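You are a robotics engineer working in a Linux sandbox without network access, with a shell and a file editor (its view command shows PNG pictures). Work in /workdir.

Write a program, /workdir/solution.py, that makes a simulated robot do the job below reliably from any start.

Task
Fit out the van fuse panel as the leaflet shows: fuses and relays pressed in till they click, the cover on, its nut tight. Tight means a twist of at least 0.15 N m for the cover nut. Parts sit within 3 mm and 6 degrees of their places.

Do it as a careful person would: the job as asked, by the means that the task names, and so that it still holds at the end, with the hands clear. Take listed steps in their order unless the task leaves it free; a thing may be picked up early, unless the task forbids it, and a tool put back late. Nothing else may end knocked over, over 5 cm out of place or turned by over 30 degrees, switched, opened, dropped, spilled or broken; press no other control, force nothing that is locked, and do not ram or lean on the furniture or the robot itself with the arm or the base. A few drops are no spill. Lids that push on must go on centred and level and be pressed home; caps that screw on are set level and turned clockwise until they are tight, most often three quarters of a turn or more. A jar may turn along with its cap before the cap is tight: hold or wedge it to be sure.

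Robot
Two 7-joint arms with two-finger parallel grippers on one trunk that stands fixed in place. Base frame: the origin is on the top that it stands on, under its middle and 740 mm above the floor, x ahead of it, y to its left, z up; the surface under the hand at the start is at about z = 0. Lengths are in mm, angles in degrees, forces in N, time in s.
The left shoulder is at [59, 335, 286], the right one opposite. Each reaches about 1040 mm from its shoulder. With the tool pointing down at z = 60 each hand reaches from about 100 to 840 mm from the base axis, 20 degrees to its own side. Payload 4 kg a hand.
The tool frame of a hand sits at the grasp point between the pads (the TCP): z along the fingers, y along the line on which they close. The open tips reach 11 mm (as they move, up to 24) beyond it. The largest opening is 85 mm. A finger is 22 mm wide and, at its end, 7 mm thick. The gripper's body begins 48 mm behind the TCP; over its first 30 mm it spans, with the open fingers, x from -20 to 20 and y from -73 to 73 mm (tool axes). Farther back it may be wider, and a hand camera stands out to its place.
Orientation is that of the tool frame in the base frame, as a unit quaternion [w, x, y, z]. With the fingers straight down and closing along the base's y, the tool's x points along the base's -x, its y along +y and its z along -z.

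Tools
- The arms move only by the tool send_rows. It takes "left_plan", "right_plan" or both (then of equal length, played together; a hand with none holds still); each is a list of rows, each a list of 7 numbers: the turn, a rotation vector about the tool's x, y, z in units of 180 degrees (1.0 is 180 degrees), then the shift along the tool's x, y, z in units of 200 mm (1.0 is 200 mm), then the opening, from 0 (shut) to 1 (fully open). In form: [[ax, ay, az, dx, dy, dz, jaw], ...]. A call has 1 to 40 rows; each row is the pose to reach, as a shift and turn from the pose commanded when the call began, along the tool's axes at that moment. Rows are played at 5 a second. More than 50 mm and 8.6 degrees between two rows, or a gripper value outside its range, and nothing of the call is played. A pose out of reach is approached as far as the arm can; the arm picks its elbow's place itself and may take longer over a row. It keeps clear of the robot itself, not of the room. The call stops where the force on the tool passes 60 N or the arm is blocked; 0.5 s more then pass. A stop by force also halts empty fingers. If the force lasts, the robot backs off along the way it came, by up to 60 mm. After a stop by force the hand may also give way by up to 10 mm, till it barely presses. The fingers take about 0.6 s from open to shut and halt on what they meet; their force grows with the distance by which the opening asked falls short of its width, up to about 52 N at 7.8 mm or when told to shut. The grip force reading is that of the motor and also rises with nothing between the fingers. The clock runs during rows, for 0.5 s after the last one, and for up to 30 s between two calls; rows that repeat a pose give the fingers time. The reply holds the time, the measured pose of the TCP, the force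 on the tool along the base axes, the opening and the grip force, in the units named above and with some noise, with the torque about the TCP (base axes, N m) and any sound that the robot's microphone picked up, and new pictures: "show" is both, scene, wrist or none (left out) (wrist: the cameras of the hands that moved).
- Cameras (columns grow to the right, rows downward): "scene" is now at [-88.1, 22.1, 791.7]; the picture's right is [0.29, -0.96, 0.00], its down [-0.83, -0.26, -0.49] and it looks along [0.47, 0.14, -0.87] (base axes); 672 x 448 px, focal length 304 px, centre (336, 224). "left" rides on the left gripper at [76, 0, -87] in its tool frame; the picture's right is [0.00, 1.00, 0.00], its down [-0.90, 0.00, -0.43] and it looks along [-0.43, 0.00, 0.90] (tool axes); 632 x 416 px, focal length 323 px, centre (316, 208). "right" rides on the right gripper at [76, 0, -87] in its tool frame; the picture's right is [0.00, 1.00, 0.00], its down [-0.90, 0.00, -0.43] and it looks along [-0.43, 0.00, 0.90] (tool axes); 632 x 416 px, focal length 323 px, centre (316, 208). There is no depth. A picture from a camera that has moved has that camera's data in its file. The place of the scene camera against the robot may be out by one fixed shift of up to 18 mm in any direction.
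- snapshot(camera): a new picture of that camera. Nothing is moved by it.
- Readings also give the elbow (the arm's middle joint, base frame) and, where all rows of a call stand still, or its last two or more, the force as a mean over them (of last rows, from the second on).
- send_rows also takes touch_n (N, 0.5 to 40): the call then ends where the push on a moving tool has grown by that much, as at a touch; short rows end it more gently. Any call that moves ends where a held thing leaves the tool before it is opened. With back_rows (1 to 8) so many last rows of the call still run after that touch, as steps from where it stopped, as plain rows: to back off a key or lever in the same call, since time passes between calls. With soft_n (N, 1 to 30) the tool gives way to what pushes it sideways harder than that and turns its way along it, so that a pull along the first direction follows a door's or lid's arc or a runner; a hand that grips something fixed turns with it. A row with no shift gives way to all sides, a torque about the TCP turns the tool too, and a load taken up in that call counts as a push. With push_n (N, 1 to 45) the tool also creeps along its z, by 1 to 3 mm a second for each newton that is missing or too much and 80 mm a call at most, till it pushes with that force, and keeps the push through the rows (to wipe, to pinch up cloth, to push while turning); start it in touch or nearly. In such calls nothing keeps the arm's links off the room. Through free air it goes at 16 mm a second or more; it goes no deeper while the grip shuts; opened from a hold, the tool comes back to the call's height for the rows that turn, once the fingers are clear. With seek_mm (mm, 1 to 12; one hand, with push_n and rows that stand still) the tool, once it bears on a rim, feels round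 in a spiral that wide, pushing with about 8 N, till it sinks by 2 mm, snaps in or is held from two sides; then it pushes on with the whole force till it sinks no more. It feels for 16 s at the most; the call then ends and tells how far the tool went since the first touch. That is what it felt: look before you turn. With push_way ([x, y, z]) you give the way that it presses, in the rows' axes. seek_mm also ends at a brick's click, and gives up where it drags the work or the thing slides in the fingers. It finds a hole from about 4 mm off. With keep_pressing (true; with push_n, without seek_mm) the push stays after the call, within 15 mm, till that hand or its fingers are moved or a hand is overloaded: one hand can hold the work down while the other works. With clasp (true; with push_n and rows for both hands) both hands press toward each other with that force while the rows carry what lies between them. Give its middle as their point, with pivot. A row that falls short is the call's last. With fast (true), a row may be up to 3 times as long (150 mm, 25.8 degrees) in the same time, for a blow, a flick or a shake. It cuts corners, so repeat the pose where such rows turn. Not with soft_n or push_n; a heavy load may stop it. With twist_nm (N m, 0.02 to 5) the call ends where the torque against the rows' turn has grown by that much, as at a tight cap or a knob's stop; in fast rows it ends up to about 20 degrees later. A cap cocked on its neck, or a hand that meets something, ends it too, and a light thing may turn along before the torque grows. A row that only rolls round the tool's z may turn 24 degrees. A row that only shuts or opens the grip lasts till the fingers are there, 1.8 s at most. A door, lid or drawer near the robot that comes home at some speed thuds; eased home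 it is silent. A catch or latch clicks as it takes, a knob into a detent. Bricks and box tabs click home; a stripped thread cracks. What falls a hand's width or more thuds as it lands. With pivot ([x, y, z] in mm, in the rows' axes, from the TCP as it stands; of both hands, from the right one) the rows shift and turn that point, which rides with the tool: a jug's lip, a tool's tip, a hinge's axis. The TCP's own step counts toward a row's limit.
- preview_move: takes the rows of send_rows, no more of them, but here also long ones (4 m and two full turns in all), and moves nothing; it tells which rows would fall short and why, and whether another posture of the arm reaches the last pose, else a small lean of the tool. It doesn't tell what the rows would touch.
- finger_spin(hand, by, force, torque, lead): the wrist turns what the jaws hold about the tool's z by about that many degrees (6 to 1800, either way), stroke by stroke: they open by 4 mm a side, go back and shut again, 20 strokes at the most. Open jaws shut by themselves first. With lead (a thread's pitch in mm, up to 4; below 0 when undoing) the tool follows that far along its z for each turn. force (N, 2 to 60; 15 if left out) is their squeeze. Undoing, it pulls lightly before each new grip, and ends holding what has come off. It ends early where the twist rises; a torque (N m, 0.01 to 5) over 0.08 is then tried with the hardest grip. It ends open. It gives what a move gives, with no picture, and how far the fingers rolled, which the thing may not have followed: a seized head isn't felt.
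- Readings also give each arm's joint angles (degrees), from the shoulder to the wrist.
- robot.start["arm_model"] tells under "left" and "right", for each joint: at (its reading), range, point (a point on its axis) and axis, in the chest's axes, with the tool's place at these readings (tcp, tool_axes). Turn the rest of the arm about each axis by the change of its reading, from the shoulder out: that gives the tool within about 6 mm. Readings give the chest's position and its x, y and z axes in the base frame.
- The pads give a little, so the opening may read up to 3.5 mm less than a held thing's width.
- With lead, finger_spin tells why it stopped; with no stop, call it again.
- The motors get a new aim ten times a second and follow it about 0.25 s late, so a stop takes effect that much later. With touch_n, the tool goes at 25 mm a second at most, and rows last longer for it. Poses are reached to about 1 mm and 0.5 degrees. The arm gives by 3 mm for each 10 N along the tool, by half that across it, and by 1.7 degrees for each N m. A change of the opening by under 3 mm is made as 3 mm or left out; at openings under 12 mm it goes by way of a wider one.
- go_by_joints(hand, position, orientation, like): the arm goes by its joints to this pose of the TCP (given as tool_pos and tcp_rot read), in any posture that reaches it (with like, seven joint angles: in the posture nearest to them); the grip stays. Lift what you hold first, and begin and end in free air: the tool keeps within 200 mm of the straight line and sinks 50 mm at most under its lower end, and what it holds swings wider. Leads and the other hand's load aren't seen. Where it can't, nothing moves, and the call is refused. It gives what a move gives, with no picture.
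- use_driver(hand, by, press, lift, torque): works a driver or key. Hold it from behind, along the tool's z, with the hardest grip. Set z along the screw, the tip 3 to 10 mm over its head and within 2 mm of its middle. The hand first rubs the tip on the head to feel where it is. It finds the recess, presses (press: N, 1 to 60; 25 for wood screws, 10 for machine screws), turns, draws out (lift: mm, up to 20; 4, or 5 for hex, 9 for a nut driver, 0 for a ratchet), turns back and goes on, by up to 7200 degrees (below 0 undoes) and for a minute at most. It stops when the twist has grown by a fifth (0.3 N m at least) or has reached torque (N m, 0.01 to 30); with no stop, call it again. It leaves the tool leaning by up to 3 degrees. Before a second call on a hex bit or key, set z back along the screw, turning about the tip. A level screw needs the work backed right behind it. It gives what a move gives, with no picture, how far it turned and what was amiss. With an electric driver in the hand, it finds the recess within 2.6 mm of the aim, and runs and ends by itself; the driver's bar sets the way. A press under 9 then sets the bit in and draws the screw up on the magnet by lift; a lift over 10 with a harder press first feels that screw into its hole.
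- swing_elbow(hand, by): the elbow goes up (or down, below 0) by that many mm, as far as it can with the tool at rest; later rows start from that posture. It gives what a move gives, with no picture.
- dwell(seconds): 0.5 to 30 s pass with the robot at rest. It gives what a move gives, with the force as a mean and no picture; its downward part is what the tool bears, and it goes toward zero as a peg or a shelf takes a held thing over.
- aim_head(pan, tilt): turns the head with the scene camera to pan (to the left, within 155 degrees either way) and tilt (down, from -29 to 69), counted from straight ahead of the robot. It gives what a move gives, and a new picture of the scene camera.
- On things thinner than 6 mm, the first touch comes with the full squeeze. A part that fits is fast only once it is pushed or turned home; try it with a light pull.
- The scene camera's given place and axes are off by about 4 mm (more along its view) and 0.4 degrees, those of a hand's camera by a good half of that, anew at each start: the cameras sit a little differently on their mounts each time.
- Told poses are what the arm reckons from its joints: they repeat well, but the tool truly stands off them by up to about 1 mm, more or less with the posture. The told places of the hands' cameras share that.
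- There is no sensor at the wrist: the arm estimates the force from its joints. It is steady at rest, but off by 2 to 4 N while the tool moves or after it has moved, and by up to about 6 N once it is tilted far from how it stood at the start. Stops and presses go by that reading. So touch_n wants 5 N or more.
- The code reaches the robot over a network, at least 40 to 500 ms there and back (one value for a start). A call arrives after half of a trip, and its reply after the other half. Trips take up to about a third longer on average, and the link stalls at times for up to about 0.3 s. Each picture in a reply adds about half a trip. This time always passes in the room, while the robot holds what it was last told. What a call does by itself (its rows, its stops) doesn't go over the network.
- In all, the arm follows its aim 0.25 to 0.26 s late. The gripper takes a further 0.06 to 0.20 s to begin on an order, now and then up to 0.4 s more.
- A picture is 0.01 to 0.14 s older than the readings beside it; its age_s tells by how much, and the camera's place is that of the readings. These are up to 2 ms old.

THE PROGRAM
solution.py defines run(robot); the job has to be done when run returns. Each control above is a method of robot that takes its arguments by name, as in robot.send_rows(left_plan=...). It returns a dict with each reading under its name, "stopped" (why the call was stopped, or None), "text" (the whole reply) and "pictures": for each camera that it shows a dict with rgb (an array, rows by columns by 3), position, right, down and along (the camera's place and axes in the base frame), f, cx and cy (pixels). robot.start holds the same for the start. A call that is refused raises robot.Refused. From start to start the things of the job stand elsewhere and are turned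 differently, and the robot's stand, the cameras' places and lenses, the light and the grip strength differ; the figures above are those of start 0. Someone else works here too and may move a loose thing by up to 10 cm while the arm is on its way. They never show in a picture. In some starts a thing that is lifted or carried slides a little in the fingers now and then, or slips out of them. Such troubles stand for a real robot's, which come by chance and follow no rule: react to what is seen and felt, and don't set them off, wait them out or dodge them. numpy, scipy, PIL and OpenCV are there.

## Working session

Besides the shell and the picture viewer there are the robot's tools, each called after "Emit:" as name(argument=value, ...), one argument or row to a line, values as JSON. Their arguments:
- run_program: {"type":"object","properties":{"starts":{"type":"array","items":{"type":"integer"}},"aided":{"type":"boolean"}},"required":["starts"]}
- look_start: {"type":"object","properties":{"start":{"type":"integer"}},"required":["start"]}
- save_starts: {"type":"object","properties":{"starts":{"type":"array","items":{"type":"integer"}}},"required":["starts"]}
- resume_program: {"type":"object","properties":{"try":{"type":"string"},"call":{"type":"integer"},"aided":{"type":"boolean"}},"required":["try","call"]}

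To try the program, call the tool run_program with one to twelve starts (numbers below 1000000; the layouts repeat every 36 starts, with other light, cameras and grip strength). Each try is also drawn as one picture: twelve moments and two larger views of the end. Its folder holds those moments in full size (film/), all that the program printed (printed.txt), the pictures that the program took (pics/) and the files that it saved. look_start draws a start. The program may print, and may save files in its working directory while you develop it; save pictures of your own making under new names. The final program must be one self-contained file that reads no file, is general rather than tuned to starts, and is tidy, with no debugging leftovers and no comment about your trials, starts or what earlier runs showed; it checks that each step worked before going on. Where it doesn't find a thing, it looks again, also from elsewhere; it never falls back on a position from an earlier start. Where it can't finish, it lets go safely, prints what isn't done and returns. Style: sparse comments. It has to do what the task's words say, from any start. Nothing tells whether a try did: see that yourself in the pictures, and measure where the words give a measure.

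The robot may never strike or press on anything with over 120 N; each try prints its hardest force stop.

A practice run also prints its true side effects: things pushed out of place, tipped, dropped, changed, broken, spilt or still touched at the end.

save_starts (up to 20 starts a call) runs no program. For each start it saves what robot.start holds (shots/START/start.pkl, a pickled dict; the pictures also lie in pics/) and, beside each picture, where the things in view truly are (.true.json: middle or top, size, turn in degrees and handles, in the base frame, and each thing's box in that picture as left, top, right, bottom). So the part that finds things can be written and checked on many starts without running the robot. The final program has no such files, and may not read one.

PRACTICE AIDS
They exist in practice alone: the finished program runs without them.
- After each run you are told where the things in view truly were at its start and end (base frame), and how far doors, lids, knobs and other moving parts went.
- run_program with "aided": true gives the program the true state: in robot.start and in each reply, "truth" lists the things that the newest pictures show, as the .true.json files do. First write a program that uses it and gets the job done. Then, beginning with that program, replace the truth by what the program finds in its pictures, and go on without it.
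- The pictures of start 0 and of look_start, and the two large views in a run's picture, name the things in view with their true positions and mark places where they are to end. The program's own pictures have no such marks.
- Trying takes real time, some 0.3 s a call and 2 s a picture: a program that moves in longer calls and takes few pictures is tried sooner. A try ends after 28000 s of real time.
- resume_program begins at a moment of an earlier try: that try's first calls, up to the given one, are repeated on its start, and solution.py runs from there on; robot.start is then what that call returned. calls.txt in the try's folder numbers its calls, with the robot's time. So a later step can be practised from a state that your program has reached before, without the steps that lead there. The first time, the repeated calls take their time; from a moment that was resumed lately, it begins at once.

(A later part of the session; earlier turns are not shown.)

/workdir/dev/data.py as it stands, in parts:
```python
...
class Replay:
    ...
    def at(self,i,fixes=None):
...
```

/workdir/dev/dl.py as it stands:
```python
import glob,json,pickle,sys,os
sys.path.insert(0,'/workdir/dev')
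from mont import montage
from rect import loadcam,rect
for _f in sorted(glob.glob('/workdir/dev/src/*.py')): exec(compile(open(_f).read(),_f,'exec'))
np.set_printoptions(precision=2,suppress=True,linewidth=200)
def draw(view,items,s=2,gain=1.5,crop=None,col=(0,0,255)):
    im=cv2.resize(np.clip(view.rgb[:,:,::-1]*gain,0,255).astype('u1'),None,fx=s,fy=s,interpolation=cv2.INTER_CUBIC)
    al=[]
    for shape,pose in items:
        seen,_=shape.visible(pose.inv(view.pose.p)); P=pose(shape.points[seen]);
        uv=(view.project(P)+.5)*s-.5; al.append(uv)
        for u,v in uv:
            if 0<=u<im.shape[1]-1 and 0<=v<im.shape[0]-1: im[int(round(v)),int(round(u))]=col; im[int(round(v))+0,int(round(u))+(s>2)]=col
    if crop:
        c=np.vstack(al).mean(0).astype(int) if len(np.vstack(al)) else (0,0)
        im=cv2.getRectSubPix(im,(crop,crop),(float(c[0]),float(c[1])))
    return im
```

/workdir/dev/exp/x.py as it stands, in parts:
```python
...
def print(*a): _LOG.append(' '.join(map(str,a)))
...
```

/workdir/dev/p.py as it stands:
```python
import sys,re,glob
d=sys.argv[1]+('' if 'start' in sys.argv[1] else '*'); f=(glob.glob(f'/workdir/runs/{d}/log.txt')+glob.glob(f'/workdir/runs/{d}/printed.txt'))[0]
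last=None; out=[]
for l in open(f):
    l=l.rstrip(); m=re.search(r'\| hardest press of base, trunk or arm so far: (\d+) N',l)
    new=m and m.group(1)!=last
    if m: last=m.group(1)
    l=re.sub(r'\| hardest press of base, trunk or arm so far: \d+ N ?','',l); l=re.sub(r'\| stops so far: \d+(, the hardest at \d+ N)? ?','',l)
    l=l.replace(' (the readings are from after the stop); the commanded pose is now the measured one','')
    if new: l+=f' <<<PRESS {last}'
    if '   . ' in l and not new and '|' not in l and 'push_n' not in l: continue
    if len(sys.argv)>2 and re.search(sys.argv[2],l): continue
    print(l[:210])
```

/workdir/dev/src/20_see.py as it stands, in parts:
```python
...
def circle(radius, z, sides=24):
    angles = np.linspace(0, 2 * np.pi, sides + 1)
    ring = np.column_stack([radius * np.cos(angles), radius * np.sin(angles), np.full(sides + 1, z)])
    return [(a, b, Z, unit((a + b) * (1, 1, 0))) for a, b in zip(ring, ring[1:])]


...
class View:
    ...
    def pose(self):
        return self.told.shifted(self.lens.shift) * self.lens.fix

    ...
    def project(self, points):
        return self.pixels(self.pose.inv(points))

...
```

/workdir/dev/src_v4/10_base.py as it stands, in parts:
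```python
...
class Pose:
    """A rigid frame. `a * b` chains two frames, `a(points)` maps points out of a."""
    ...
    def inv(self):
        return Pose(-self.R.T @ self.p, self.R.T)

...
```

Emit:
run_program(
  starts=[32,3,19],
  aided=true,
)

```text
start 32: the program ran to its end; ended at 1517 s after 468 calls; force stops 0; side effects: none; picture: runs/036_start32/film.png
truly, at the start (base frame, mm): fuse cover middle [493.0, -84.0, 18.0], turned 7.0 degrees; yellow fuse middle [848.0, -4.0, 5.0], turned 152.0 degrees; green fuse middle [499.0, 222.0, 5.0], turned -135.0 degrees; yellow fuse middle [552.0, 25.0, 5.0], turned 122.0 degrees; orange fuse middle [756.0, 166.0, 5.0], turned -21.0 degrees; red fuse middle [715.0, -38.0, 5.0], turned 110.0 degrees; blue fuse middle [832.0, 62.0, 5.0], turned 143.0 degrees; plug-in relay middle [249.0, -144.0, 14.0], turned -150.0 degrees; plug-in relay middle [179.0, 254.0, 14.0], turned -30.0 degrees; cover nut middle [413.0, 187.0, 7.0], turned -80.0 degrees
truly, at the end (base frame, mm): fuse cover middle [300.0, 55.0, 44.0], turned 0.0 degrees; yellow fuse middle [324.0, 55.0, 34.0], turned 0.0 degrees; green fuse middle [348.0, 55.0, 34.0], turned 0.0 degrees; yellow fuse middle [372.0, 55.0, 34.0], turned 0.0 degrees; orange fuse middle [276.0, 56.0, 35.0], turned 0.0 degrees; red fuse middle [252.0, 55.0, 34.0], turned 0.0 degrees; blue fuse middle [228.0, 55.0, 34.0], turned 0.0 degrees; plug-in relay middle [412.0, 54.0, 37.0], turned 0.0 degrees; plug-in relay middle [188.0, 54.0, 37.0], turned 0.0 degrees; cover nut middle [300.0, 55.0, 69.0], turned -118.0 degrees; brown fuse middle [650.0, 90.0, 20.0], turned -180.0 degrees; fuse holder middle [650.0, 90.0, 8.0], turned -180.0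 degrees
14 retries; The panel is fitted out.

start 3: the program ran to its end; ended at 6040 s after 2120 calls; force stops 0; side effects: none; picture: runs/036_start3/film.png
truly, at the start (base frame, mm): fuse cover middle [336.0, -214.0, 18.0], turned 110.0 degrees; green fuse middle [293.0, 184.0, 5.0], turned -173.0 degrees; yellow fuse middle [69.0, -61.0, 5.0], turned 3.0 degrees; orange fuse middle [407.0, 178.0, 5.0], turned 135.0 degrees; red fuse middle [326.0, 27.0, 5.0], turned 119.0 degrees; blue fuse middle [392.0, 24.0, 5.0], turned -134.0 degrees; plug-in relay middle [221.0, -321.0, 14.0], turned -167.0 degrees; cover nut middle [227.0, 182.0, 7.0], turned -46.0 degrees; leaflet middle [581.0, -92.0, 133.0], turned -97.0 degrees; brown fuse middle [160.0, 300.0, 20.0], turned -90.0 degrees; relay holder middle [160.0, -310.0, 8.0], turned -90.0 degrees; fuse holder middle [160.0, 300.0, 8.0], turned -90.0 degrees
truly, at the end (base frame, mm): fuse cover middle [195.0, -50.0, 44.0], turned 90.0 degrees; yellow fuse middle [195.0, -26.0, 34.0], turned 90.0 degrees; green fuse middle [196.0, -2.0, 34.0], turned 90.0 degrees; yellow fuse middle [195.0, 22.0, 34.0], turned -90.0 degrees; orange fuse middle [195.0, -74.0, 34.0], turned -90.0 degrees; red fuse middle [195.0, -98.0, 34.0], turned 90.0 degrees; blue fuse middle [195.0, -122.0, 34.0], turned 90.0 degrees; plug-in relay middle [195.0, -162.0, 37.0], turned -90.0 degrees; plug-in relay middle [195.0, 62.0, 37.0], turned -90.0 degrees; cover nut middle [195.0, -50.0, 69.0], turned -51.0 degrees; relay holder middle [160.0, -310.0, 8.0], turned -90.0 degrees
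17 retries; The panel is fitted out.

start 19: the program ran to its end; ended at 942 s after 365 calls; force stops 0; side effects: none; picture: runs/036_start19/film.png
truly, at the start (base frame, mm): fuse cover middle [383.0, -260.0, 18.0], turned 108.0 degrees; yellow fuse middle [359.0, 81.0, 5.0], turned -22.0 degrees; green fuse middle [342.0, 227.0, 5.0], turned 107.0 degrees; yellow fuse middle [147.0, -53.0, 5.0], turned 20.0 degrees; orange fuse middle [144.0, 29.0, 5.0], turned 62.0 degrees; red fuse middle [355.0, -27.0, 5.0], turned 102.0 degrees; blue fuse middle [43.0, 72.0, 5.0], turned -14.0 degrees; plug-in relay middle [309.0, -514.0, 14.0], turned -14.0 degrees; cover nut middle [392.0, 169.0, 7.0], turned -180.0 degrees; leaflet middle [636.0, -268.0, 133.0], turned -94.0 degrees; relay holder middle [210.0, -460.0, 8.0], turned -90.0 degrees
truly, at the end (base frame, mm): fuse cover middle [245.0, -200.0, 44.0], turned 90.0 degrees; yellow fuse middle [245.0, -128.0, 34.0], turned -90.0 degrees; green fuse middle [245.0, -152.0, 34.0], turned -90.0 degrees; yellow fuse middle [245.0, -176.0, 34.0], turned -90.0 degrees; orange fuse middle [245.0, -224.0, 34.0], turned 90.0 degrees; red fuse middle [245.0, -248.0, 34.0], turned -90.0 degrees; blue fuse middle [245.0, -272.0, 34.0], turned 90.0 degrees; plug-in relay middle [246.0, -312.0, 37.0], turned -90.0 degrees; plug-in relay middle [246.0, -88.0, 37.0], turned -90.0 degrees; cover nut middle [245.0, -200.0, 69.0], turned 120.0 degrees; relay holder middle [210.0, -460.0, 8.0], turned -90.0 degrees; brown fuse middle [210.0, 150.0, 20.0], turned -90.0 degrees; fuse holder middle [210.0, 150.0, 8.0], turned -90.0 degrees
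1 retries; The panel is fitted out.
```

```bash
cd /workdir/dev; cat > q.sh <<'EOF'
#!/bin/bash
# q.sh run [width] : terse log
python3 /workdir/dev/p.py $1 'park|panel_in|width|look_at|fix|finger_spin|hand_over|insert (l|r)|done|LOSE|something fell;|studied False|\]        [a-z ]+\[[^]]*\] up \[[^]]*\] sharp [0-9.]+ fit [0-9.]+ (d|no)|push_n|touch$|gauge [a-z]+ w' | awk '/FIT/{f=1} f' | sed -E 's/ +/ /g; s/ sharp [0-9.]+//; s/; trying again//' | cut -c1-${2:-130} | uniq -c | sed -E 's/^ +1 //'
EOF
chmod +x q.sh; ./q.sh 036_start3 110 | awk '/STUDY/{n++; if(n>14){next}} /FIT/{n=0} {print}' | head -120
```

```text
[24 67s] === FIT yellow fuse -72
[32 104s] grasp yellow fuse left cost 64 tilt 15 open 48 fit 0.87 up [1. 0. 0.] [ 62.78 -60.78 4.45] d [0.12 0
[59 166s] === FIT green fuse -48
[61 170s] grasp green fuse right cost 33 tilt 0 open 43 fit 0.88 up [1. 0. 0.] [299.32 185.72 4.45] d [0.02 0.
[96 260s] === FIT yellow fuse -24
the right arm took another posture
[101 278s] STUDY yellow fuse [-141.78 97.82 4.45]
[107 294s] REFUSED go_by_joints was refused: it found no way there; nothing moved {'position': array([ -60.9, 
[108 296s] REFUSED go_by_joints was refused: it found no way there; nothing moved {'position': array([ -60.9, 
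[120 328s] STUDY yellow fuse [-187.45 42.66 20. ]
[130 349s] STUDY yellow fuse [-193.85 -5.52 20. ]
[132 352s] STUDY yellow fuse [-136.87 -3.41 20. ]
[135 365s] SCAN
[143 390s] STUDY yellow fuse [-288.42 -476.76 20. ]
[145 393s] STUDY yellow fuse [-307.26 -410.3 20. ]
[147 396s] STUDY yellow fuse [-320.27 -534.72 20. ]
[151 407s] STUDY yellow fuse [-374.05 -526.62 23.35]
there is no way to take the yellow fuse
[163 443s] STUDY yellow fuse [-364.71 -418.75 23.35]
[169 461s] STUDY yellow fuse [-382.76 -455.97 20. ]
[171 464s] STUDY yellow fuse [-336.91 -384.06 20. ]
[173 467s] STUDY yellow fuse [-404.11 -397.53 20. ]
[175 470s] SCAN
[183 490s] STUDY yellow fuse [-339.05 -491.4 20. ]
[191 509s] STUDY yellow fuse [-307.8 -361.85 20. ]
there is no way to take the yellow fuse
[238 632s] SCAN
there is no way to take the yellow fuse
[331 893s] SCAN
[366 984s] SCAN
there is no way to take the yellow fuse
there is no way to take the yellow fuse
[435 1173s] SCAN
[464 1256s] SCAN
[489 1320s] SCAN
[514 1368s] SCAN
[551 1461s] SCAN
there is no way to take the yellow fuse
there is no way to take the yellow fuse
[640 1722s] SCAN
[675 1822s] SCAN
there is no way to take the yellow fuse
[705 1894s] SCAN
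[726 1944s] SCAN
[743 1988s] SCAN
there is no way to take the yellow fuse
[903 2423s] SCAN
[940 2535s] SCAN
[1031 2779s] SCAN
there is no way to take the yellow fuse
[1064 2887s] SCAN
[1178 3210s] SCAN
[1225 3341s] SCAN
there is no way to take the yellow fuse
[1405 3864s] SCAN
there is no way to take the yellow fuse
[1475 4099s] SCAN
[1525 4263s] SCAN
[1579 4437s] SCAN
there is no way to take the yellow fuse
[1607 4525s] SCAN
[1689 4785s] REFUSED go_by_joints was refused: it found no way there; nothing moved {'position': array([-344. 
the right arm took another posture
[1720 4882s] SCAN
[1828 5198s] grasp yellow fuse left cost 82 tilt 45 open 48 fit 0.93 up [1. 0. 0.] [ 83.2 427.18 4.45] d [0.06
the yellow fuse wasn't where the fingers went
[1838 5237s] SCAN
[1849 5262s] grasp yellow fuse left cost 60 tilt 30 open 48 fit 0.92 up [1. 0. 0.] [101.35 523.63 4.45] d [ 0.
[1866 5298s] REFUSED go_by_joints was refused: it found no way there; nothing moved {'position': array([194.8,
[1877 5322s] === FIT orange fuse 24
[1879 5326s] grasp orange fuse left cost 30 tilt 0 open 48 fit 0.87 up [1. 0. 0.] [411.14 172.72 4.45] d [-0.3
[1906 5381s] === FIT red fuse 48
[1909 5388s] grasp red fuse right cost 31 tilt 0 open 48 fit 0.91 up [1. 0. 0.] [328.73 21.7 4.45] d [-0.35 0.
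[1937 5450s] === FIT blue fuse 72
[1942 5459s] grasp blue fuse right cost 23 tilt 0 open 48 fit 0.88 up [1. 0. 0.] [396.38 28.68 4.45] d [-0.03 
the left arm took another posture
[1976 5546s] === FIT relay -112
[1978 5552s] grasp relay left cost 32 tilt 0 open 42 fit 0.85 up [1. 0. 0.] [ 226.37 -320.02 14. ] d [ 0.01 -0
[2008 5617s] === FIT relay 112
[2015 5651s] grasp relay right cost 86 tilt 30 open 50 fit 0.82 up [1. 0. 0.] [ 139.15 -398.95 14. ] d [-0.4 0
[2040 5711s] === FIT cover 0
[2042 5713s] grasp cover left cost 1 tilt 0 open 70 fit 0.88 up [0. 0. 1.] [ 335.69 -214.65 0. ] d [-0.31 -0.6
[2055 5739s] === FIT nut 0
[2061 5759s] grasp nut right cost 2 tilt 0 open 39 fit 0.84 up [0. 0. 1.] [226.27 182.28 7. ] d [-0.73 0.28 0.
[2074 5789s] tighten
The panel is fitted out.
```

```bash
cd /workdir/dev; cat > t2.py <<'EOF'
from data import *
R=Replay('036_start3')
ims=[]
last=None
for i,r in enumerate(R.rec[:400]):
    if r['table'] is not None and (last is None or len(last)!=len(r['table']) or (last!=r['table']).any()):
        last=r['table']; P=[t for t in r['things'] if t['name']=='panel']
        if P: c=Pose(*P[0]['pose']).inv(np.pad(last,((0,0),(0,1)))); print(i,r['n'],c.min(0)[:2].round(),c.max(0)[:2].round())
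sc=[i for i,r in enumerate(R.rec) if 'look_round' in r['stack']][:3]
st=[i for i,r in enumerate(R.rec) if r['n'] in range(102,152) and r['arm']]
for i in sc+[st[0],st[4],st[-1]]:
    v=R.at(i); im=np.clip(v.rgb[:,:,::-1]*1.4,0,255).astype('u1').copy(); T=R.rec[sc[-1]+1]['table']
    for a,b in zip(T,np.roll(T,-1,0)):
        P=np.pad(np.linspace(a,b,40),((0,0),(0,1))); 
        for p in P[v.pose.inv(P)[:,2]>30]: cv2.circle(im,tuple(int(c) for c in v.project(p)),1,(0,0,255),-1)
    ims.append(cv2.resize(im,(448,298)))
cv2.imwrite('/workdir/view/a.png',np.vstack([np.hstack(ims[:3]),np.hstack(ims[3:])]))
EOF
export OMP_NUM_THREADS=1 OPENBLAS_NUM_THREADS=1; python3 t2.py
```

```text
3 3 [-626. -327.] [658. 519.]
10 32 [-630. -695.] [910. 505.]
30 143 [-630. -695.] [910. 505.]
50 183 [-630. -695.] [910. 505.]
131 373 [-630. -695.] [910. 525.]
312 733 [-630. -695.] [910. 525.]
```

View /workdir/view/a.png

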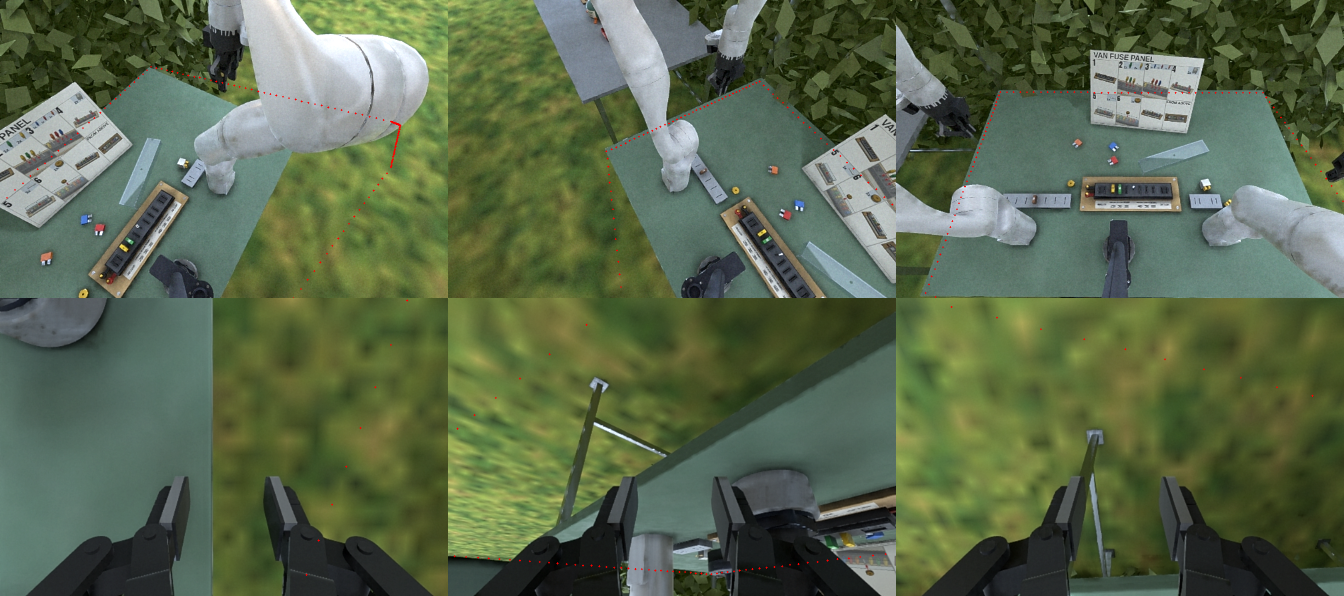

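```bash
cd /workdir/dev; wc -l src/*.py; cat src/10_base.py src/20_see.py
```

```text
   166 src/10_base.py
   347 src/20_see.py
   158 src/30_models.py
   187 src/40_room.py
   140 src/50_drive.py
   336 src/60_scene.py
   219 src/70_reach.py
   466 src/80_job.py
  2019 total
import collections
import contextlib
import functools
import itertools
import re

import cv2
import numpy as np
from scipy import ndimage
from scipy.spatial.distance import cdist
from scipy.spatial.transform import Rotation

X, Y, Z = np.eye(3)
HANDS = ("left", "right")


def turn(axis, degrees):
    return Rotation.from_rotvec(unit(axis) * np.radians(degrees)).as_matrix()


def unit(v):
    v = np.asarray(v, float)
    return v / np.maximum(np.linalg.norm(v, axis=-1, keepdims=True), 1e-12)


def norm(v):
    return np.linalg.norm(v, axis=-1)


class Pose:
    """A rigid frame. `a * b` chains two frames, `a(points)` maps points out of a."""

    def __init__(self, p=(0, 0, 0), R=np.eye(3)):
        self.p, self.R = np.array(p, float), np.array(R, float)

    def __mul__(self, other):
        return Pose(self(other.p), self.R @ other.R)

    def __call__(self, points):
        return np.asarray(points, float) @ self.R.T + self.p

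    @property
    def inv(self):
        return Pose(-self.R.T @ self.p, self.R.T)

    @property
    def rotvec(self):
        return Rotation.from_matrix(self.R).as_rotvec()

    def shifted(self, by):
        return Pose(self.p + by, self.R)

    def back(self, by):
        return self.shifted(-by * self.R[:, 2])

    def nudged(self, step):
        """Shift by step[:3] and turn by step[3:] about the frame's own origin, in outer axes."""
        return Pose(self.p + step[:3], Rotation.from_rotvec(step[3:]).as_matrix() @ self.R)

    def apart(self, other):
        return norm(self.p - other.p), np.degrees(norm((self.inv * other).rotvec))


def frame(p, z, y):
    z = unit(z)
    x = unit(np.cross(y, z))
    return Pose(p, np.column_stack([x, np.cross(z, x), z]))


def flat(x, y, yaw, z=0.0):
    return Pose((x, y, z), turn(Z, yaw))


def yaw_of(v):
    return np.degrees(np.arctan2(v[1], v[0]))


def grid(*axes):
    return np.stack(np.meshgrid(*axes, indexing="ij"), -1).reshape(-1, len(axes))


class Chain:
    """Kinematics of one arm, for many postures at once."""

    def __init__(self, start, hand):
        model = start["arm_model"][hand]
        chest = Pose(start["chest position"], np.transpose(start["chest axes"]))
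        self.limits = np.array(model["range"], float)
        self.points, self.axes = chest(model["point"]), unit(np.array(model["axis"]) @ chest.R.T)
        tool = chest * Pose(model["tcp"], Rotation.from_matrix(np.transpose(model["tool_axes"])).as_matrix())
        R, t = self.links(-np.array([model["at"]]))
        self.home = Pose(t[0, 6], R[0, 6]) * tool
        self.points = np.einsum("kij,kj->ki", R[0], self.points) + t[0]
        self.axes = np.einsum("kij,kj->ki", R[0], self.axes)

    def links(self, Q):
        K = np.cross(np.eye(3), self.axes[:, None])
        a = np.radians(Q)[..., None, None]
        R = np.eye(3) + np.sin(a) * K + (1 - np.cos(a)) * (K @ K)
        t = self.points - np.einsum("nkij,kj->nki", R, self.points)
        for k in range(1, 7):
            t[:, k] = np.einsum("nij,nj->ni", R[:, k - 1], t[:, k]) + t[:, k - 1]
            R[:, k] = R[:, k - 1] @ R[:, k]
        return R, t

    def tools(self, Q):
        R, t = self.links(Q)
        return R[:, 6] @ self.home.p + t[:, 6], R[:, 6] @ self.home.R

    def tool(self, q):
        p, R = self.tools(np.array([q], float))
        return Pose(p[0], R[0])

    def settle(self, Q, p, rot, steps=5):
        """The nearest postures that put the tool at p, rot, and which of them get there within the limits."""
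        Q = np.array(Q, float)
        for step in range(steps + 1):
            R, t = self.links(Q)
            tcp = R[:, 6] @ self.home.p + t[:, 6]
            off = rot @ (R[:, 6] @ self.home.R).transpose(0, 2, 1)
            error = np.hstack([p - tcp, 200 * Rotation.from_matrix(off).as_rotvec()])
            if step == steps:
                break
            axes = np.einsum("nkij,kj->nki", R, self.axes)
            arms = tcp[:, None] - np.einsum("nkij,kj->nki", R, self.points) - t
            J = np.concatenate([np.cross(axes, arms), 200 * axes], 2)
            move = np.degrees(J @ np.linalg.solve(J.transpose(0, 2, 1) @ J + 20 * np.eye(6), error[..., None]))[..., 0]
            Q += move * np.minimum(1, 25 / np.maximum(np.abs(move).max(1, keepdims=True), 1e-9))
        return Q, (norm(error) < 0.5) & (self.slack(Q) > 0)

    def slack(self, Q):
        return np.minimum(Q - self.limits[:, 0], self.limits[:, 1] - Q).min(-1) - 3

    def postures(self, poses, swivels=np.arange(-88, 89, 22)):
        """Joint angles that reach the poses, and the index of the pose that each one reaches."""
        p, rot = np.array([a.p for a in poses]), np.array([a.R for a in poses])
        shoulder, elbow, wrist = self.points[[1, 3, 5]]
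        upper, fore = elbow[2] - shoulder[2], wrist[2] - elbow[2]
        reach = p - (self.home.p[2] - wrist[2]) * rot[:, :, 2] - shoulder
        near = np.flatnonzero((norm(reach) > 235) & (norm(reach) < upper + fore - 8))
        if not len(near):
            return np.zeros((0, 7)), near
        index, swivel, flip, twist = grid(near, swivels, (1, -1), (1, -1)).T
        way, span = unit(reach[index]), norm(reach[index])[:, None]
        side = unit(np.cross(Z, way))
        swivel = np.radians(swivel)[:, None]
        out = np.cos(swivel) * np.cross(way, side) + np.sin(swivel) * side
        along = (upper ** 2 - fore ** 2 + span ** 2) / (2 * span)
        up = unit(along * way + np.sqrt(upper ** 2 - along ** 2) * out)
        on = unit(span * way - upper * up)
        hinge = unit(np.cross(up, on))
        first = np.stack([np.cross(hinge, up), hinge, up], -1)
        second = np.stack([np.cross(hinge, on), hinge, on], -1)
        last = second.transpose(0, 2, 1) @ rot[index] @ self.home.R.T

        def euler(M, sign):
            return [np.arctan2(sign * M[:, 1, 2], sign * M[:, 0, 2]), sign * np.arccos(np.clip(M[:, 2, 2], -1, 1)),
                    np.arctan2(sign * M[:, 2, 1], -sign * M[:, 2, 0])]

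        Q = np.degrees(np.column_stack(euler(first, flip) + [np.arccos((up * on).sum(1))] + euler(last, twist)))
        Q *= np.sign(self.axes.sum(1))
        keep = self.slack(Q) > -4
        if not keep.any():
            return Q[keep], index[keep]
        Q, good = self.settle(Q[keep], p[index[keep]], rot[index[keep]], 3)
        return Q[good], index[keep][good]


class Box:
    def __init__(self, low, high):
        low, high = np.array(low, float), np.array(high, float)
        self.middle, self.half = (low + high) / 2, np.abs(high - low) / 2

    def corners(self, grow=0.0):
        return self.middle + (self.half + grow) * grid((-1, 1), (-1, 1), (-1, 1))

    def skin(self, step):
        points = grid(*[np.linspace(-1, 1, int(np.ceil(2 * h / step)) + 1) for h in self.half])
        return self.middle + self.half * points[np.abs(points).max(1) == 1]

    def edges(self):
        for k, s, t in itertools.product(range(3), (-1, 1), (-1, 1)):
            a, b, c = np.roll(np.eye(3), -k, 0)
            middle = self.middle + self.half * (s * b + t * c)
            yield middle - self.half * a, middle + self.half * a, s * b, t * c

    def spots(self, paint, step, normals=(X, Y, Z, -X, -Y, -Z)):
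        """Patches of the faces: middle, normal, area and paint."""
        for normal in normals:
            counts = np.where(normal, 1, np.maximum(1, np.round(2 * self.half / step))).astype(int)
            area = np.prod(np.where(normal, 1, 2 * self.half / counts))
            for cell in grid(*[(2 * np.arange(n) + 1) / n - 1 for n in counts]):
                yield self.middle + self.half * (cell + normal), normal, area, paint

    def blocks(self, eye, points, grow=0.0):
        """Whether the box cuts the lines from the eye to the points."""
        enter, leave = 0.0, 1.0
        for k in range(3):
            way = points[..., k] - eye[..., k]
            way = np.where(np.abs(way) < 1e-9, 1e-9, way)
            middle, half = (self.middle[k] - eye[..., k]) / way, (self.half[k] + grow) / np.abs(way)
            enter, leave = np.maximum(enter, middle - half), np.minimum(leave, middle + half)
        return enter < leave


def rectangle(x0, x1, y0, y1, z):
    ring = np.array([(x0, y0, z), (x1, y0, z), (x1, y1, z), (x0, y1, z)], float)
    return [(a, b, Z, Z) for a, b in zip(ring, np.roll(ring, -1, 0))]


def circle(radius, z, sides=24):
    angles = np.linspace(0, 2 * np.pi, sides + 1)
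    ring = np.column_stack([radius * np.cos(angles), radius * np.sin(angles), np.full(sides + 1, z)])
    return [(a, b, Z, unit((a + b) * (1, 1, 0))) for a, b in zip(ring, ring[1:])]


class Outline:
    """Points along a thing's edges, each with the two faces that meet there, and the boxes that hide them."""

    def __init__(self, edges, solids, step):
        self.solids = solids
        rows = []
        for a, b, one, other in edges:
            count = max(1, int(norm(b - a) / step))
            for s in (np.arange(count) + 0.5) / count:
                rows.append((a + s * (b - a), unit(b - a), one, other))
        self.points, self.along, self.one, self.other = np.array(rows, float).transpose(1, 0, 2)

    def visible(self, eye):
        """Which points the eye sees, and which of all lie on the silhouette."""
        sight = unit(eye - self.points)
        one, other = (sight * self.one).sum(1), (sight * self.other).sum(1)
        rim = np.minimum(one, other) < 0.02
        seen = (np.maximum(one, other) > 0.02) & (rim | (np.minimum(one, other) > 0.2))
        for solid in self.solids:
            seen &= ~solid.blocks(eye, self.points + 0.3 * sight, -0.05)
        return seen, rim


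class Coat:
    """Patches of a thing's surface with their paints, and the box that may hide them."""

    def __init__(self, spots, core, blur):
        points, normals, areas, paints = zip(*spots)
        self.points, self.normals, self.areas = np.array(points), np.array(normals), np.array(areas)
        self.paints = {paint: np.flatnonzero(np.array(paints) == paint) for paint in sorted(set(paints))}
        self.own = np.array([not paint.startswith("not ") for paint in paints])
        self.core, self.blur = core, blur


# Colours are taken relative to the table's. Hue range and least saturation of the strong ones:
TABLE_TINT = np.array([0.83, 1, 0.82], np.float32)
HUES = {"red": (-14, 13, 0.33), "orange": (13, 32, 0.48), "yellow": (33, 60, 0.53), "green": (102, 150, 0.33),
        "blue": (198, 240, 0.33), "tan": (20, 48, 0.25)}


def ramp(value, zero, width):
    return np.clip((value - zero) / width, -1, 1)


def band(value, low, high, width):
    return np.minimum(ramp(value, low, width), ramp(value, high, -width))


class Lens:
    """What is learnt of a camera: the corrections to its told pose, and how the table looks in it."""

    def __init__(self):
        self.shift, self.fix, self.table = np.zeros(3), Pose(), 80 * TABLE_TINT


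class View:
    """One picture. `screens` are posed boxes, `balls` spheres, that show the robot itself."""

    def __init__(self, picture, lens):
        self.rgb = np.asarray(picture["rgb"], np.float32)
        axes = np.column_stack([picture["right"], picture["down"], picture["along"]])
        self.told = Pose(picture["position"], Rotation.from_matrix(axes).as_matrix())
        self.lens, self.screens, self.balls = lens, [], np.zeros((0, 4))
        self.f, self.centre = picture["f"], np.array([picture["cx"], picture["cy"]]) - 0.5
        self.size = np.array(self.rgb.shape[1::-1])
        self.tone = cv2.GaussianBlur(np.sqrt(self.rgb + 8), (0, 0), 0.7)
        smooth = cv2.blur(self.rgb, (5, 5)) + 2
        red, blue = np.log(smooth[..., 0] / smooth[..., 1]), np.log(smooth[..., 2] / smooth[..., 1])
        plain = (red > -0.4) & (red < -0.08) & (blue > -0.38) & (blue < -0.04) & (smooth[..., 1] > 35)
        plain = ndimage.minimum_filter(plain, 9)
        if plain.mean() > 0.02:
            lens.table = np.median(self.rgb[plain], 0)
        self.colour = cv2.GaussianBlur(self.rgb, (0, 0), 0.6) / lens.table * TABLE_TINT + 0.02
        self.mask()

    @property
    def pose(self):
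        return self.told.shifted(self.lens.shift) * self.lens.fix

    def pixels(self, local):
        return self.centre + self.f * local[..., :2] / np.maximum(local[..., 2:], 1)

    def project(self, points):
        return self.pixels(self.pose.inv(points))

    def scale(self, points):
        """Pixels per mm."""
        return self.f / norm(points - self.pose.p)

    def inside(self, uv, border=3):
        return ((uv > border) & (uv < self.size - 1 - border)).all(-1)

    def on_plane(self, uv, z):
        uv = (np.asarray(uv, float) - self.centre) / self.f
        way = np.concatenate([uv, np.ones_like(uv[..., :1])], -1) @ self.pose.R.T
        return self.pose.p + way * (z - self.pose.p[2]) / np.minimum(way[..., 2:], -1e-3)

    def mask(self, screens=()):
        """From now on, leave out the pixels that show the robot or these screens."""
        screens = self.screens + list(screens)
        hulls = [pose(box.corners())[:, None] + grow * BALL for pose, boxes, grow in screens for box in boxes]
        hulls += [ball[:3] + ball[3] * BALL for ball in self.balls]
        self.open, self.maps, camera = np.ones(self.rgb.shape[:2], np.uint8), {}, self.pose.inv
        for hull in hulls:
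            local = camera(np.maximum(hull.reshape(-1, 3), (-np.inf, -np.inf, 0)))
            if local[:, 2].max() > 20:
                local[:, 2] = np.maximum(local[:, 2], 20)
                cv2.fillConvexPoly(self.open, cv2.convexHull(np.round(self.pixels(local)).astype(np.int32)), 0)

    def sees(self, points):
        local = self.pose.inv(points)
        uv = self.pixels(local)
        return (local[..., 2] > 30) & self.inside(uv) & (sample(self.open, uv) > 0)

    def clarity(self, model, pose):
        """Pixels per mm on a thing, less for what is hidden of it."""
        return self.scale(pose.p) * self.sees(pose(model.coat.points[model.coat.own])).mean() ** 2

    def paint(self, name, blur=0.0):
        """For each pixel, from -1 to 1, whether it has that paint; 0 where nothing can be told."""
        blur = 0 if blur < 0.6 else round(2 * np.log2(blur)) / 2 + 1
        if (name, blur) not in self.maps:
            self.maps[name, blur] = cv2.GaussianBlur(self.paint(name), (0, 0), 2 ** (blur - 1)) if blur \
                else (self.likeness(name) * self.open).astype(np.float32)
        return self.maps[name, blur]

    def likeness(self, name):
        if name.startswith("not "):
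            return -np.maximum(self.likeness(name[4:]), 0)
        hue, saturation, bright = cv2.split(cv2.cvtColor(self.colour, cv2.COLOR_RGB2HSV))
        if name in HUES:
            low, high, least = HUES[name]
            least *= 0.8 if self.told.p[2] > 600 else 1  # from afar, small things blur into the table
            hued = band((hue + 60) % 360 - 60, low, high, 3)
            return np.minimum.reduce([hued, ramp(saturation, least, 0.07), ramp(bright, 0.25, 0.1)])
        red, blue = np.log(self.colour[..., 0] / self.colour[..., 1]), np.log(self.colour[..., 2] / self.colour[..., 1])
        grey = np.minimum(band(red, -0.09, 0.15, 0.04), band(blue, -0.25, 0.25, 0.06))
        if name == "grey":
            return np.minimum(grey, np.clip(bright - 0.3, 0.15, 1))
        if name == "paper":
            return np.minimum.reduce([band(red, -0.08, 0.2, 0.04), band(blue, -0.45, 0.1, 0.06), np.clip(bright - 0.2, 0, 1)])
        if name == "light":
            return np.minimum(grey, ramp(bright, 0.95, 0.2))
        if name == "dark":
            return np.minimum(ramp(red, -0.1, 0.04), ramp(bright, 0.95, -0.15))
        table = np.minimum.reduce([band(red, -0.32, -0.1, 0.04), band(blue, -0.36, -0.06, 0.04), ramp(bright, 0.4, 0.1)])
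        if name == "table":
            return table
        # Clear plastic looks paler and bluer than the table round it.
        haze = cv2.GaussianBlur(blue + 0.5 * np.log(bright), (0, 0), 1)
        size = tuple(self.size // 8)
        weight = cv2.resize(((table > 0) & (self.open > 0)).astype(np.float32), size, interpolation=cv2.INTER_AREA) > 0.99
        level, small = 0.0, cv2.resize(haze, size, interpolation=cv2.INTER_AREA)
        keep = weight
        for _ in range(3):
            level = cv2.GaussianBlur(small * keep, (0, 0), 7) / (cv2.GaussianBlur(np.float32(keep), (0, 0), 7) + 1e-9)
            keep = weight & (small < level + 0.04)
        hazy = ramp(haze - cv2.resize(level, tuple(self.size)), 0.055, 0.04)
        if name == "bare":
            return np.minimum(table, -hazy)
        return np.minimum.reduce([hazy, band(red, -0.32, -0.02, 0.03), ramp(blue, 0.2, -0.05)])

    def agreement(self, coat, colour, p, R):
        """For each pose, how many pixels speak for the coat there less those against it, and how many it covers."""
        camera = self.pose
        p, R = (p - camera.p) @ camera.R, camera.R.T @ R
        eye = -np.einsum("nji,nj->ni", R, p)[:, None]
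        local = coat.points @ R.transpose(0, 2, 1) + p[:, None]
        facing = np.maximum(((eye - coat.points) * coat.normals).sum(2), 0)
        weight = coat.areas * facing / norm(local) * np.minimum(self.f / norm(local), 3 / coat.blur) ** 2 * (local[..., 2] > 30)
        if coat.core is not None:
            weight *= ~coat.core.blocks(eye, coat.points, -0.2)
        uv = self.pixels(local)
        blur = coat.blur * self.f / np.median(norm(p))
        votes = sum((weight[:, index] * sample(self.paint(colour if paint == "own" else paint, blur), uv[:, index])).sum(1)
                    for paint, index in coat.paints.items())
        return votes, (weight * sample(self.open, uv)) @ coat.own

    def creases(self):
        """How near each pixel is to an edge; eight maps, one below the other, for the ways in which it may run."""
        gx, gy = (cv2.Sobel(self.tone, cv2.CV_32F, k, 1 - k) / 8 for k in (1, 0))
        steepest, maps = np.sqrt((gx ** 2 + gy ** 2).sum(2)), []
        for angle in np.arange(8) * np.pi / 8:
            across = np.array([-np.sin(angle), np.cos(angle)], np.float32)
            slope = norm(gx * across[0] + gy * across[1])
            beside = [cv2.warpAffine(slope, np.c_[np.eye(2), s * across], tuple(self.size)) for s in (-1, 1)]
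            crest = (slope >= np.maximum(*beside)) * (slope > 0.85 * steepest) * np.clip((slope - 0.06) / 0.2, 0, 1)
            crest = crest.astype(np.float32)
            maps.append(np.maximum.reduce([cv2.dilate(crest, np.ones((k, k))) * (1.2 - 0.2 * k) for k in (1, 3, 5)]))
        return np.vstack(maps)

    def trace(self, outline, pose, shifts):
        """For each shift of the pose, the share of the outline near edges; those that the shifts move count most."""
        seen = outline.visible(pose.inv(self.pose.p))[0]
        points = pose(outline.points[seen])
        along = unit(self.project(points + outline.along[seen] @ pose.R.T) - self.project(points))
        way = np.round(np.arctan2(along[:, 1], along[:, 0]) * 8 / np.pi) % 8
        uv = self.project(points + shifts[:, None])
        weight = (uv * along[:, ::-1] * (1, -1)).sum(2).std(0) + 0.1
        shown = self.inside(uv) * sample(self.open, uv)
        weight *= shown.any(0)
        return np.where(shown, sample(self.creases, uv + np.outer(way, (0, self.size[1]))), 0.2) @ weight / max(weight.sum(), 1)

    def match(self, outline, local, reach):
        """Seek the outline's edges in the picture, across themselves; `local` is its pose in the camera's frame."""
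        seen, rim = outline.visible(local.inv.p)
        uv = self.pixels(local(outline.points))
        index = np.flatnonzero(seen & self.inside(uv, reach + 2) & (sample(self.open, uv) > 0))
        uv = uv[index]
        along = unit(self.pixels(local(outline.points[index] + 0.1 * outline.along[index])) - uv)
        across = along[:, ::-1] * (1, -1)
        steps = np.arange(-reach - 1, reach + 1.01, 0.5)
        lines = uv[:, None] + steps[:, None] * across[:, None]
        profile = sum(sample(self.tone, lines + s * along[:, None]) for s in (-1, 0, 1)) / 3
        slope = norm(profile[:, 2:] - profile[:, :-2])
        before, here, after = slope[:, :-2], slope[:, 1:-1], slope[:, 2:]
        merit = np.sqrt(here) * (here >= before) * (here >= after) * np.exp(-0.7 * (steps[2:-2] / reach) ** 2)
        best = np.arange(len(index)), merit.argmax(1)
        a, b, c = before[best], here[best], after[best]
        offset = steps[2:-2][best[1]] + 0.25 * np.clip((c - a) / np.maximum(2 * b - a - c, 1e-6), -1, 1)
        weight = np.clip((b - 0.08) / 0.4, 0, 1) * (merit[best] > 0) * np.where(rim[index], 1, 0.6)
        return index, across, (uv * across).sum(1) + offset, weight


BALL = 1.06 * unit(np.delete(grid(*[(-1, 0, 1)] * 3), 13, 0))


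def sample(image, uv):
    spots = np.clip(uv.reshape(-1, 2), -9, 9999).astype(np.float32)
    count = len(spots)
    spots = np.vstack([spots, np.zeros((512 - count % 512, 2), np.float32)]).reshape(-1, 512, 2)
    values = cv2.remap(image, spots, None, cv2.INTER_LINEAR)
    return values.reshape(-1, *image.shape[2:])[:count].reshape(uv.shape[:-1] + image.shape[2:])


def align(sights, place, spread, reaches=(6, 4, 3, 2, 2)):
    """Move outlines onto the edges in pictures.

    sights: (outline, view) pairs. place(x) gives their poses in the cameras' frames; x starts at zero and is
    expected within `spread`. Returns x and the share of the edge points that were found in place.
    """
    spread = np.asarray(spread, float)
    x, share = np.zeros(len(spread)), 0.0
    for reach in reaches:
        found = [view.match(outline, local, reach) for (outline, view), local in zip(sights, place(x))]
        weight = np.concatenate([m[3] for m in found])
        if len(weight) < 8:
            return x, 0.0

        def misfit(x):
            return np.concatenate([(view.pixels(local(outline.points[m[0]])) * m[1]).sum(1) - m[2]
                                   for (outline, view), local, m in zip(sights, place(x), found)])

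        error = misfit(x)
        J = np.column_stack([(misfit(x + d) - error) * 1e3 for d in np.diag(spread) / 1e3])
        step = np.zeros(len(x))
        for scale in reach * np.array([0.6, 0.4, 0.3, 0.25]):
            w = weight / (1 + ((error + J @ step) / scale) ** 2) ** 2
            step = -np.linalg.solve((J.T * w) @ J + np.eye(len(x)), (J.T * w) @ error + x / spread)
        x = x + step * spread
        share = np.mean(np.minimum(2 * weight, 1) * (np.abs(error + J @ step) < 1))
    return x, share


def freedoms(shifts, turns, mm, degrees):
    """The ways in which a pose may vary, each with its usual size."""
    return np.array([np.r_[mm * np.array(v), 0, 0, 0] for v in shifts]
                    + [np.r_[0, 0, 0, np.radians(degrees) * np.array(v)] for v in turns])


def climb(views, coat, colour, pose, ways, rounds=7):
    """The pose nearby where the coat agrees best with the pictures, its votes, and the area that it covers."""
    rng = np.random.default_rng(0)
    for k in range(rounds):
        steps = rng.normal(size=(14 * len(ways), len(ways))) @ ways * 0.65 ** k
        steps[0] = 0
        p, R = pose.p + steps[:, :3], Rotation.from_rotvec(steps[:, 3:]).as_matrix() @ pose.R
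        votes, area = np.sum([view.agreement(coat, colour, p, R) for view in views], 0)
        best = votes.argmax()
        pose = Pose(p[best], R[best])
    return pose, votes[best], area[best]


def snap(views, outline, pose, ways, reaches=(4, 3, 2, 2), slack=0.0):
    """The pose nearby where the outline lies on the pictures' edges, and the share of it that does.

    Each camera may be off sideways by about `slack` mm.
    """
    cameras, n = [view.pose.inv for view in views], len(ways)

    def place(x):
        moved, shifts = pose.nudged(x[:n] @ ways), x[n:].reshape(-1, 2) if slack else np.zeros((len(views), 2))
        return [camera.shifted((*slack * shift, 0)) * moved for camera, shift in zip(cameras, shifts)]

    x, share = align([(outline, view) for view in views], place, np.ones(n + 2 * len(views) * bool(slack)), reaches)
    return pose.nudged(x[:n] @ ways), share
```

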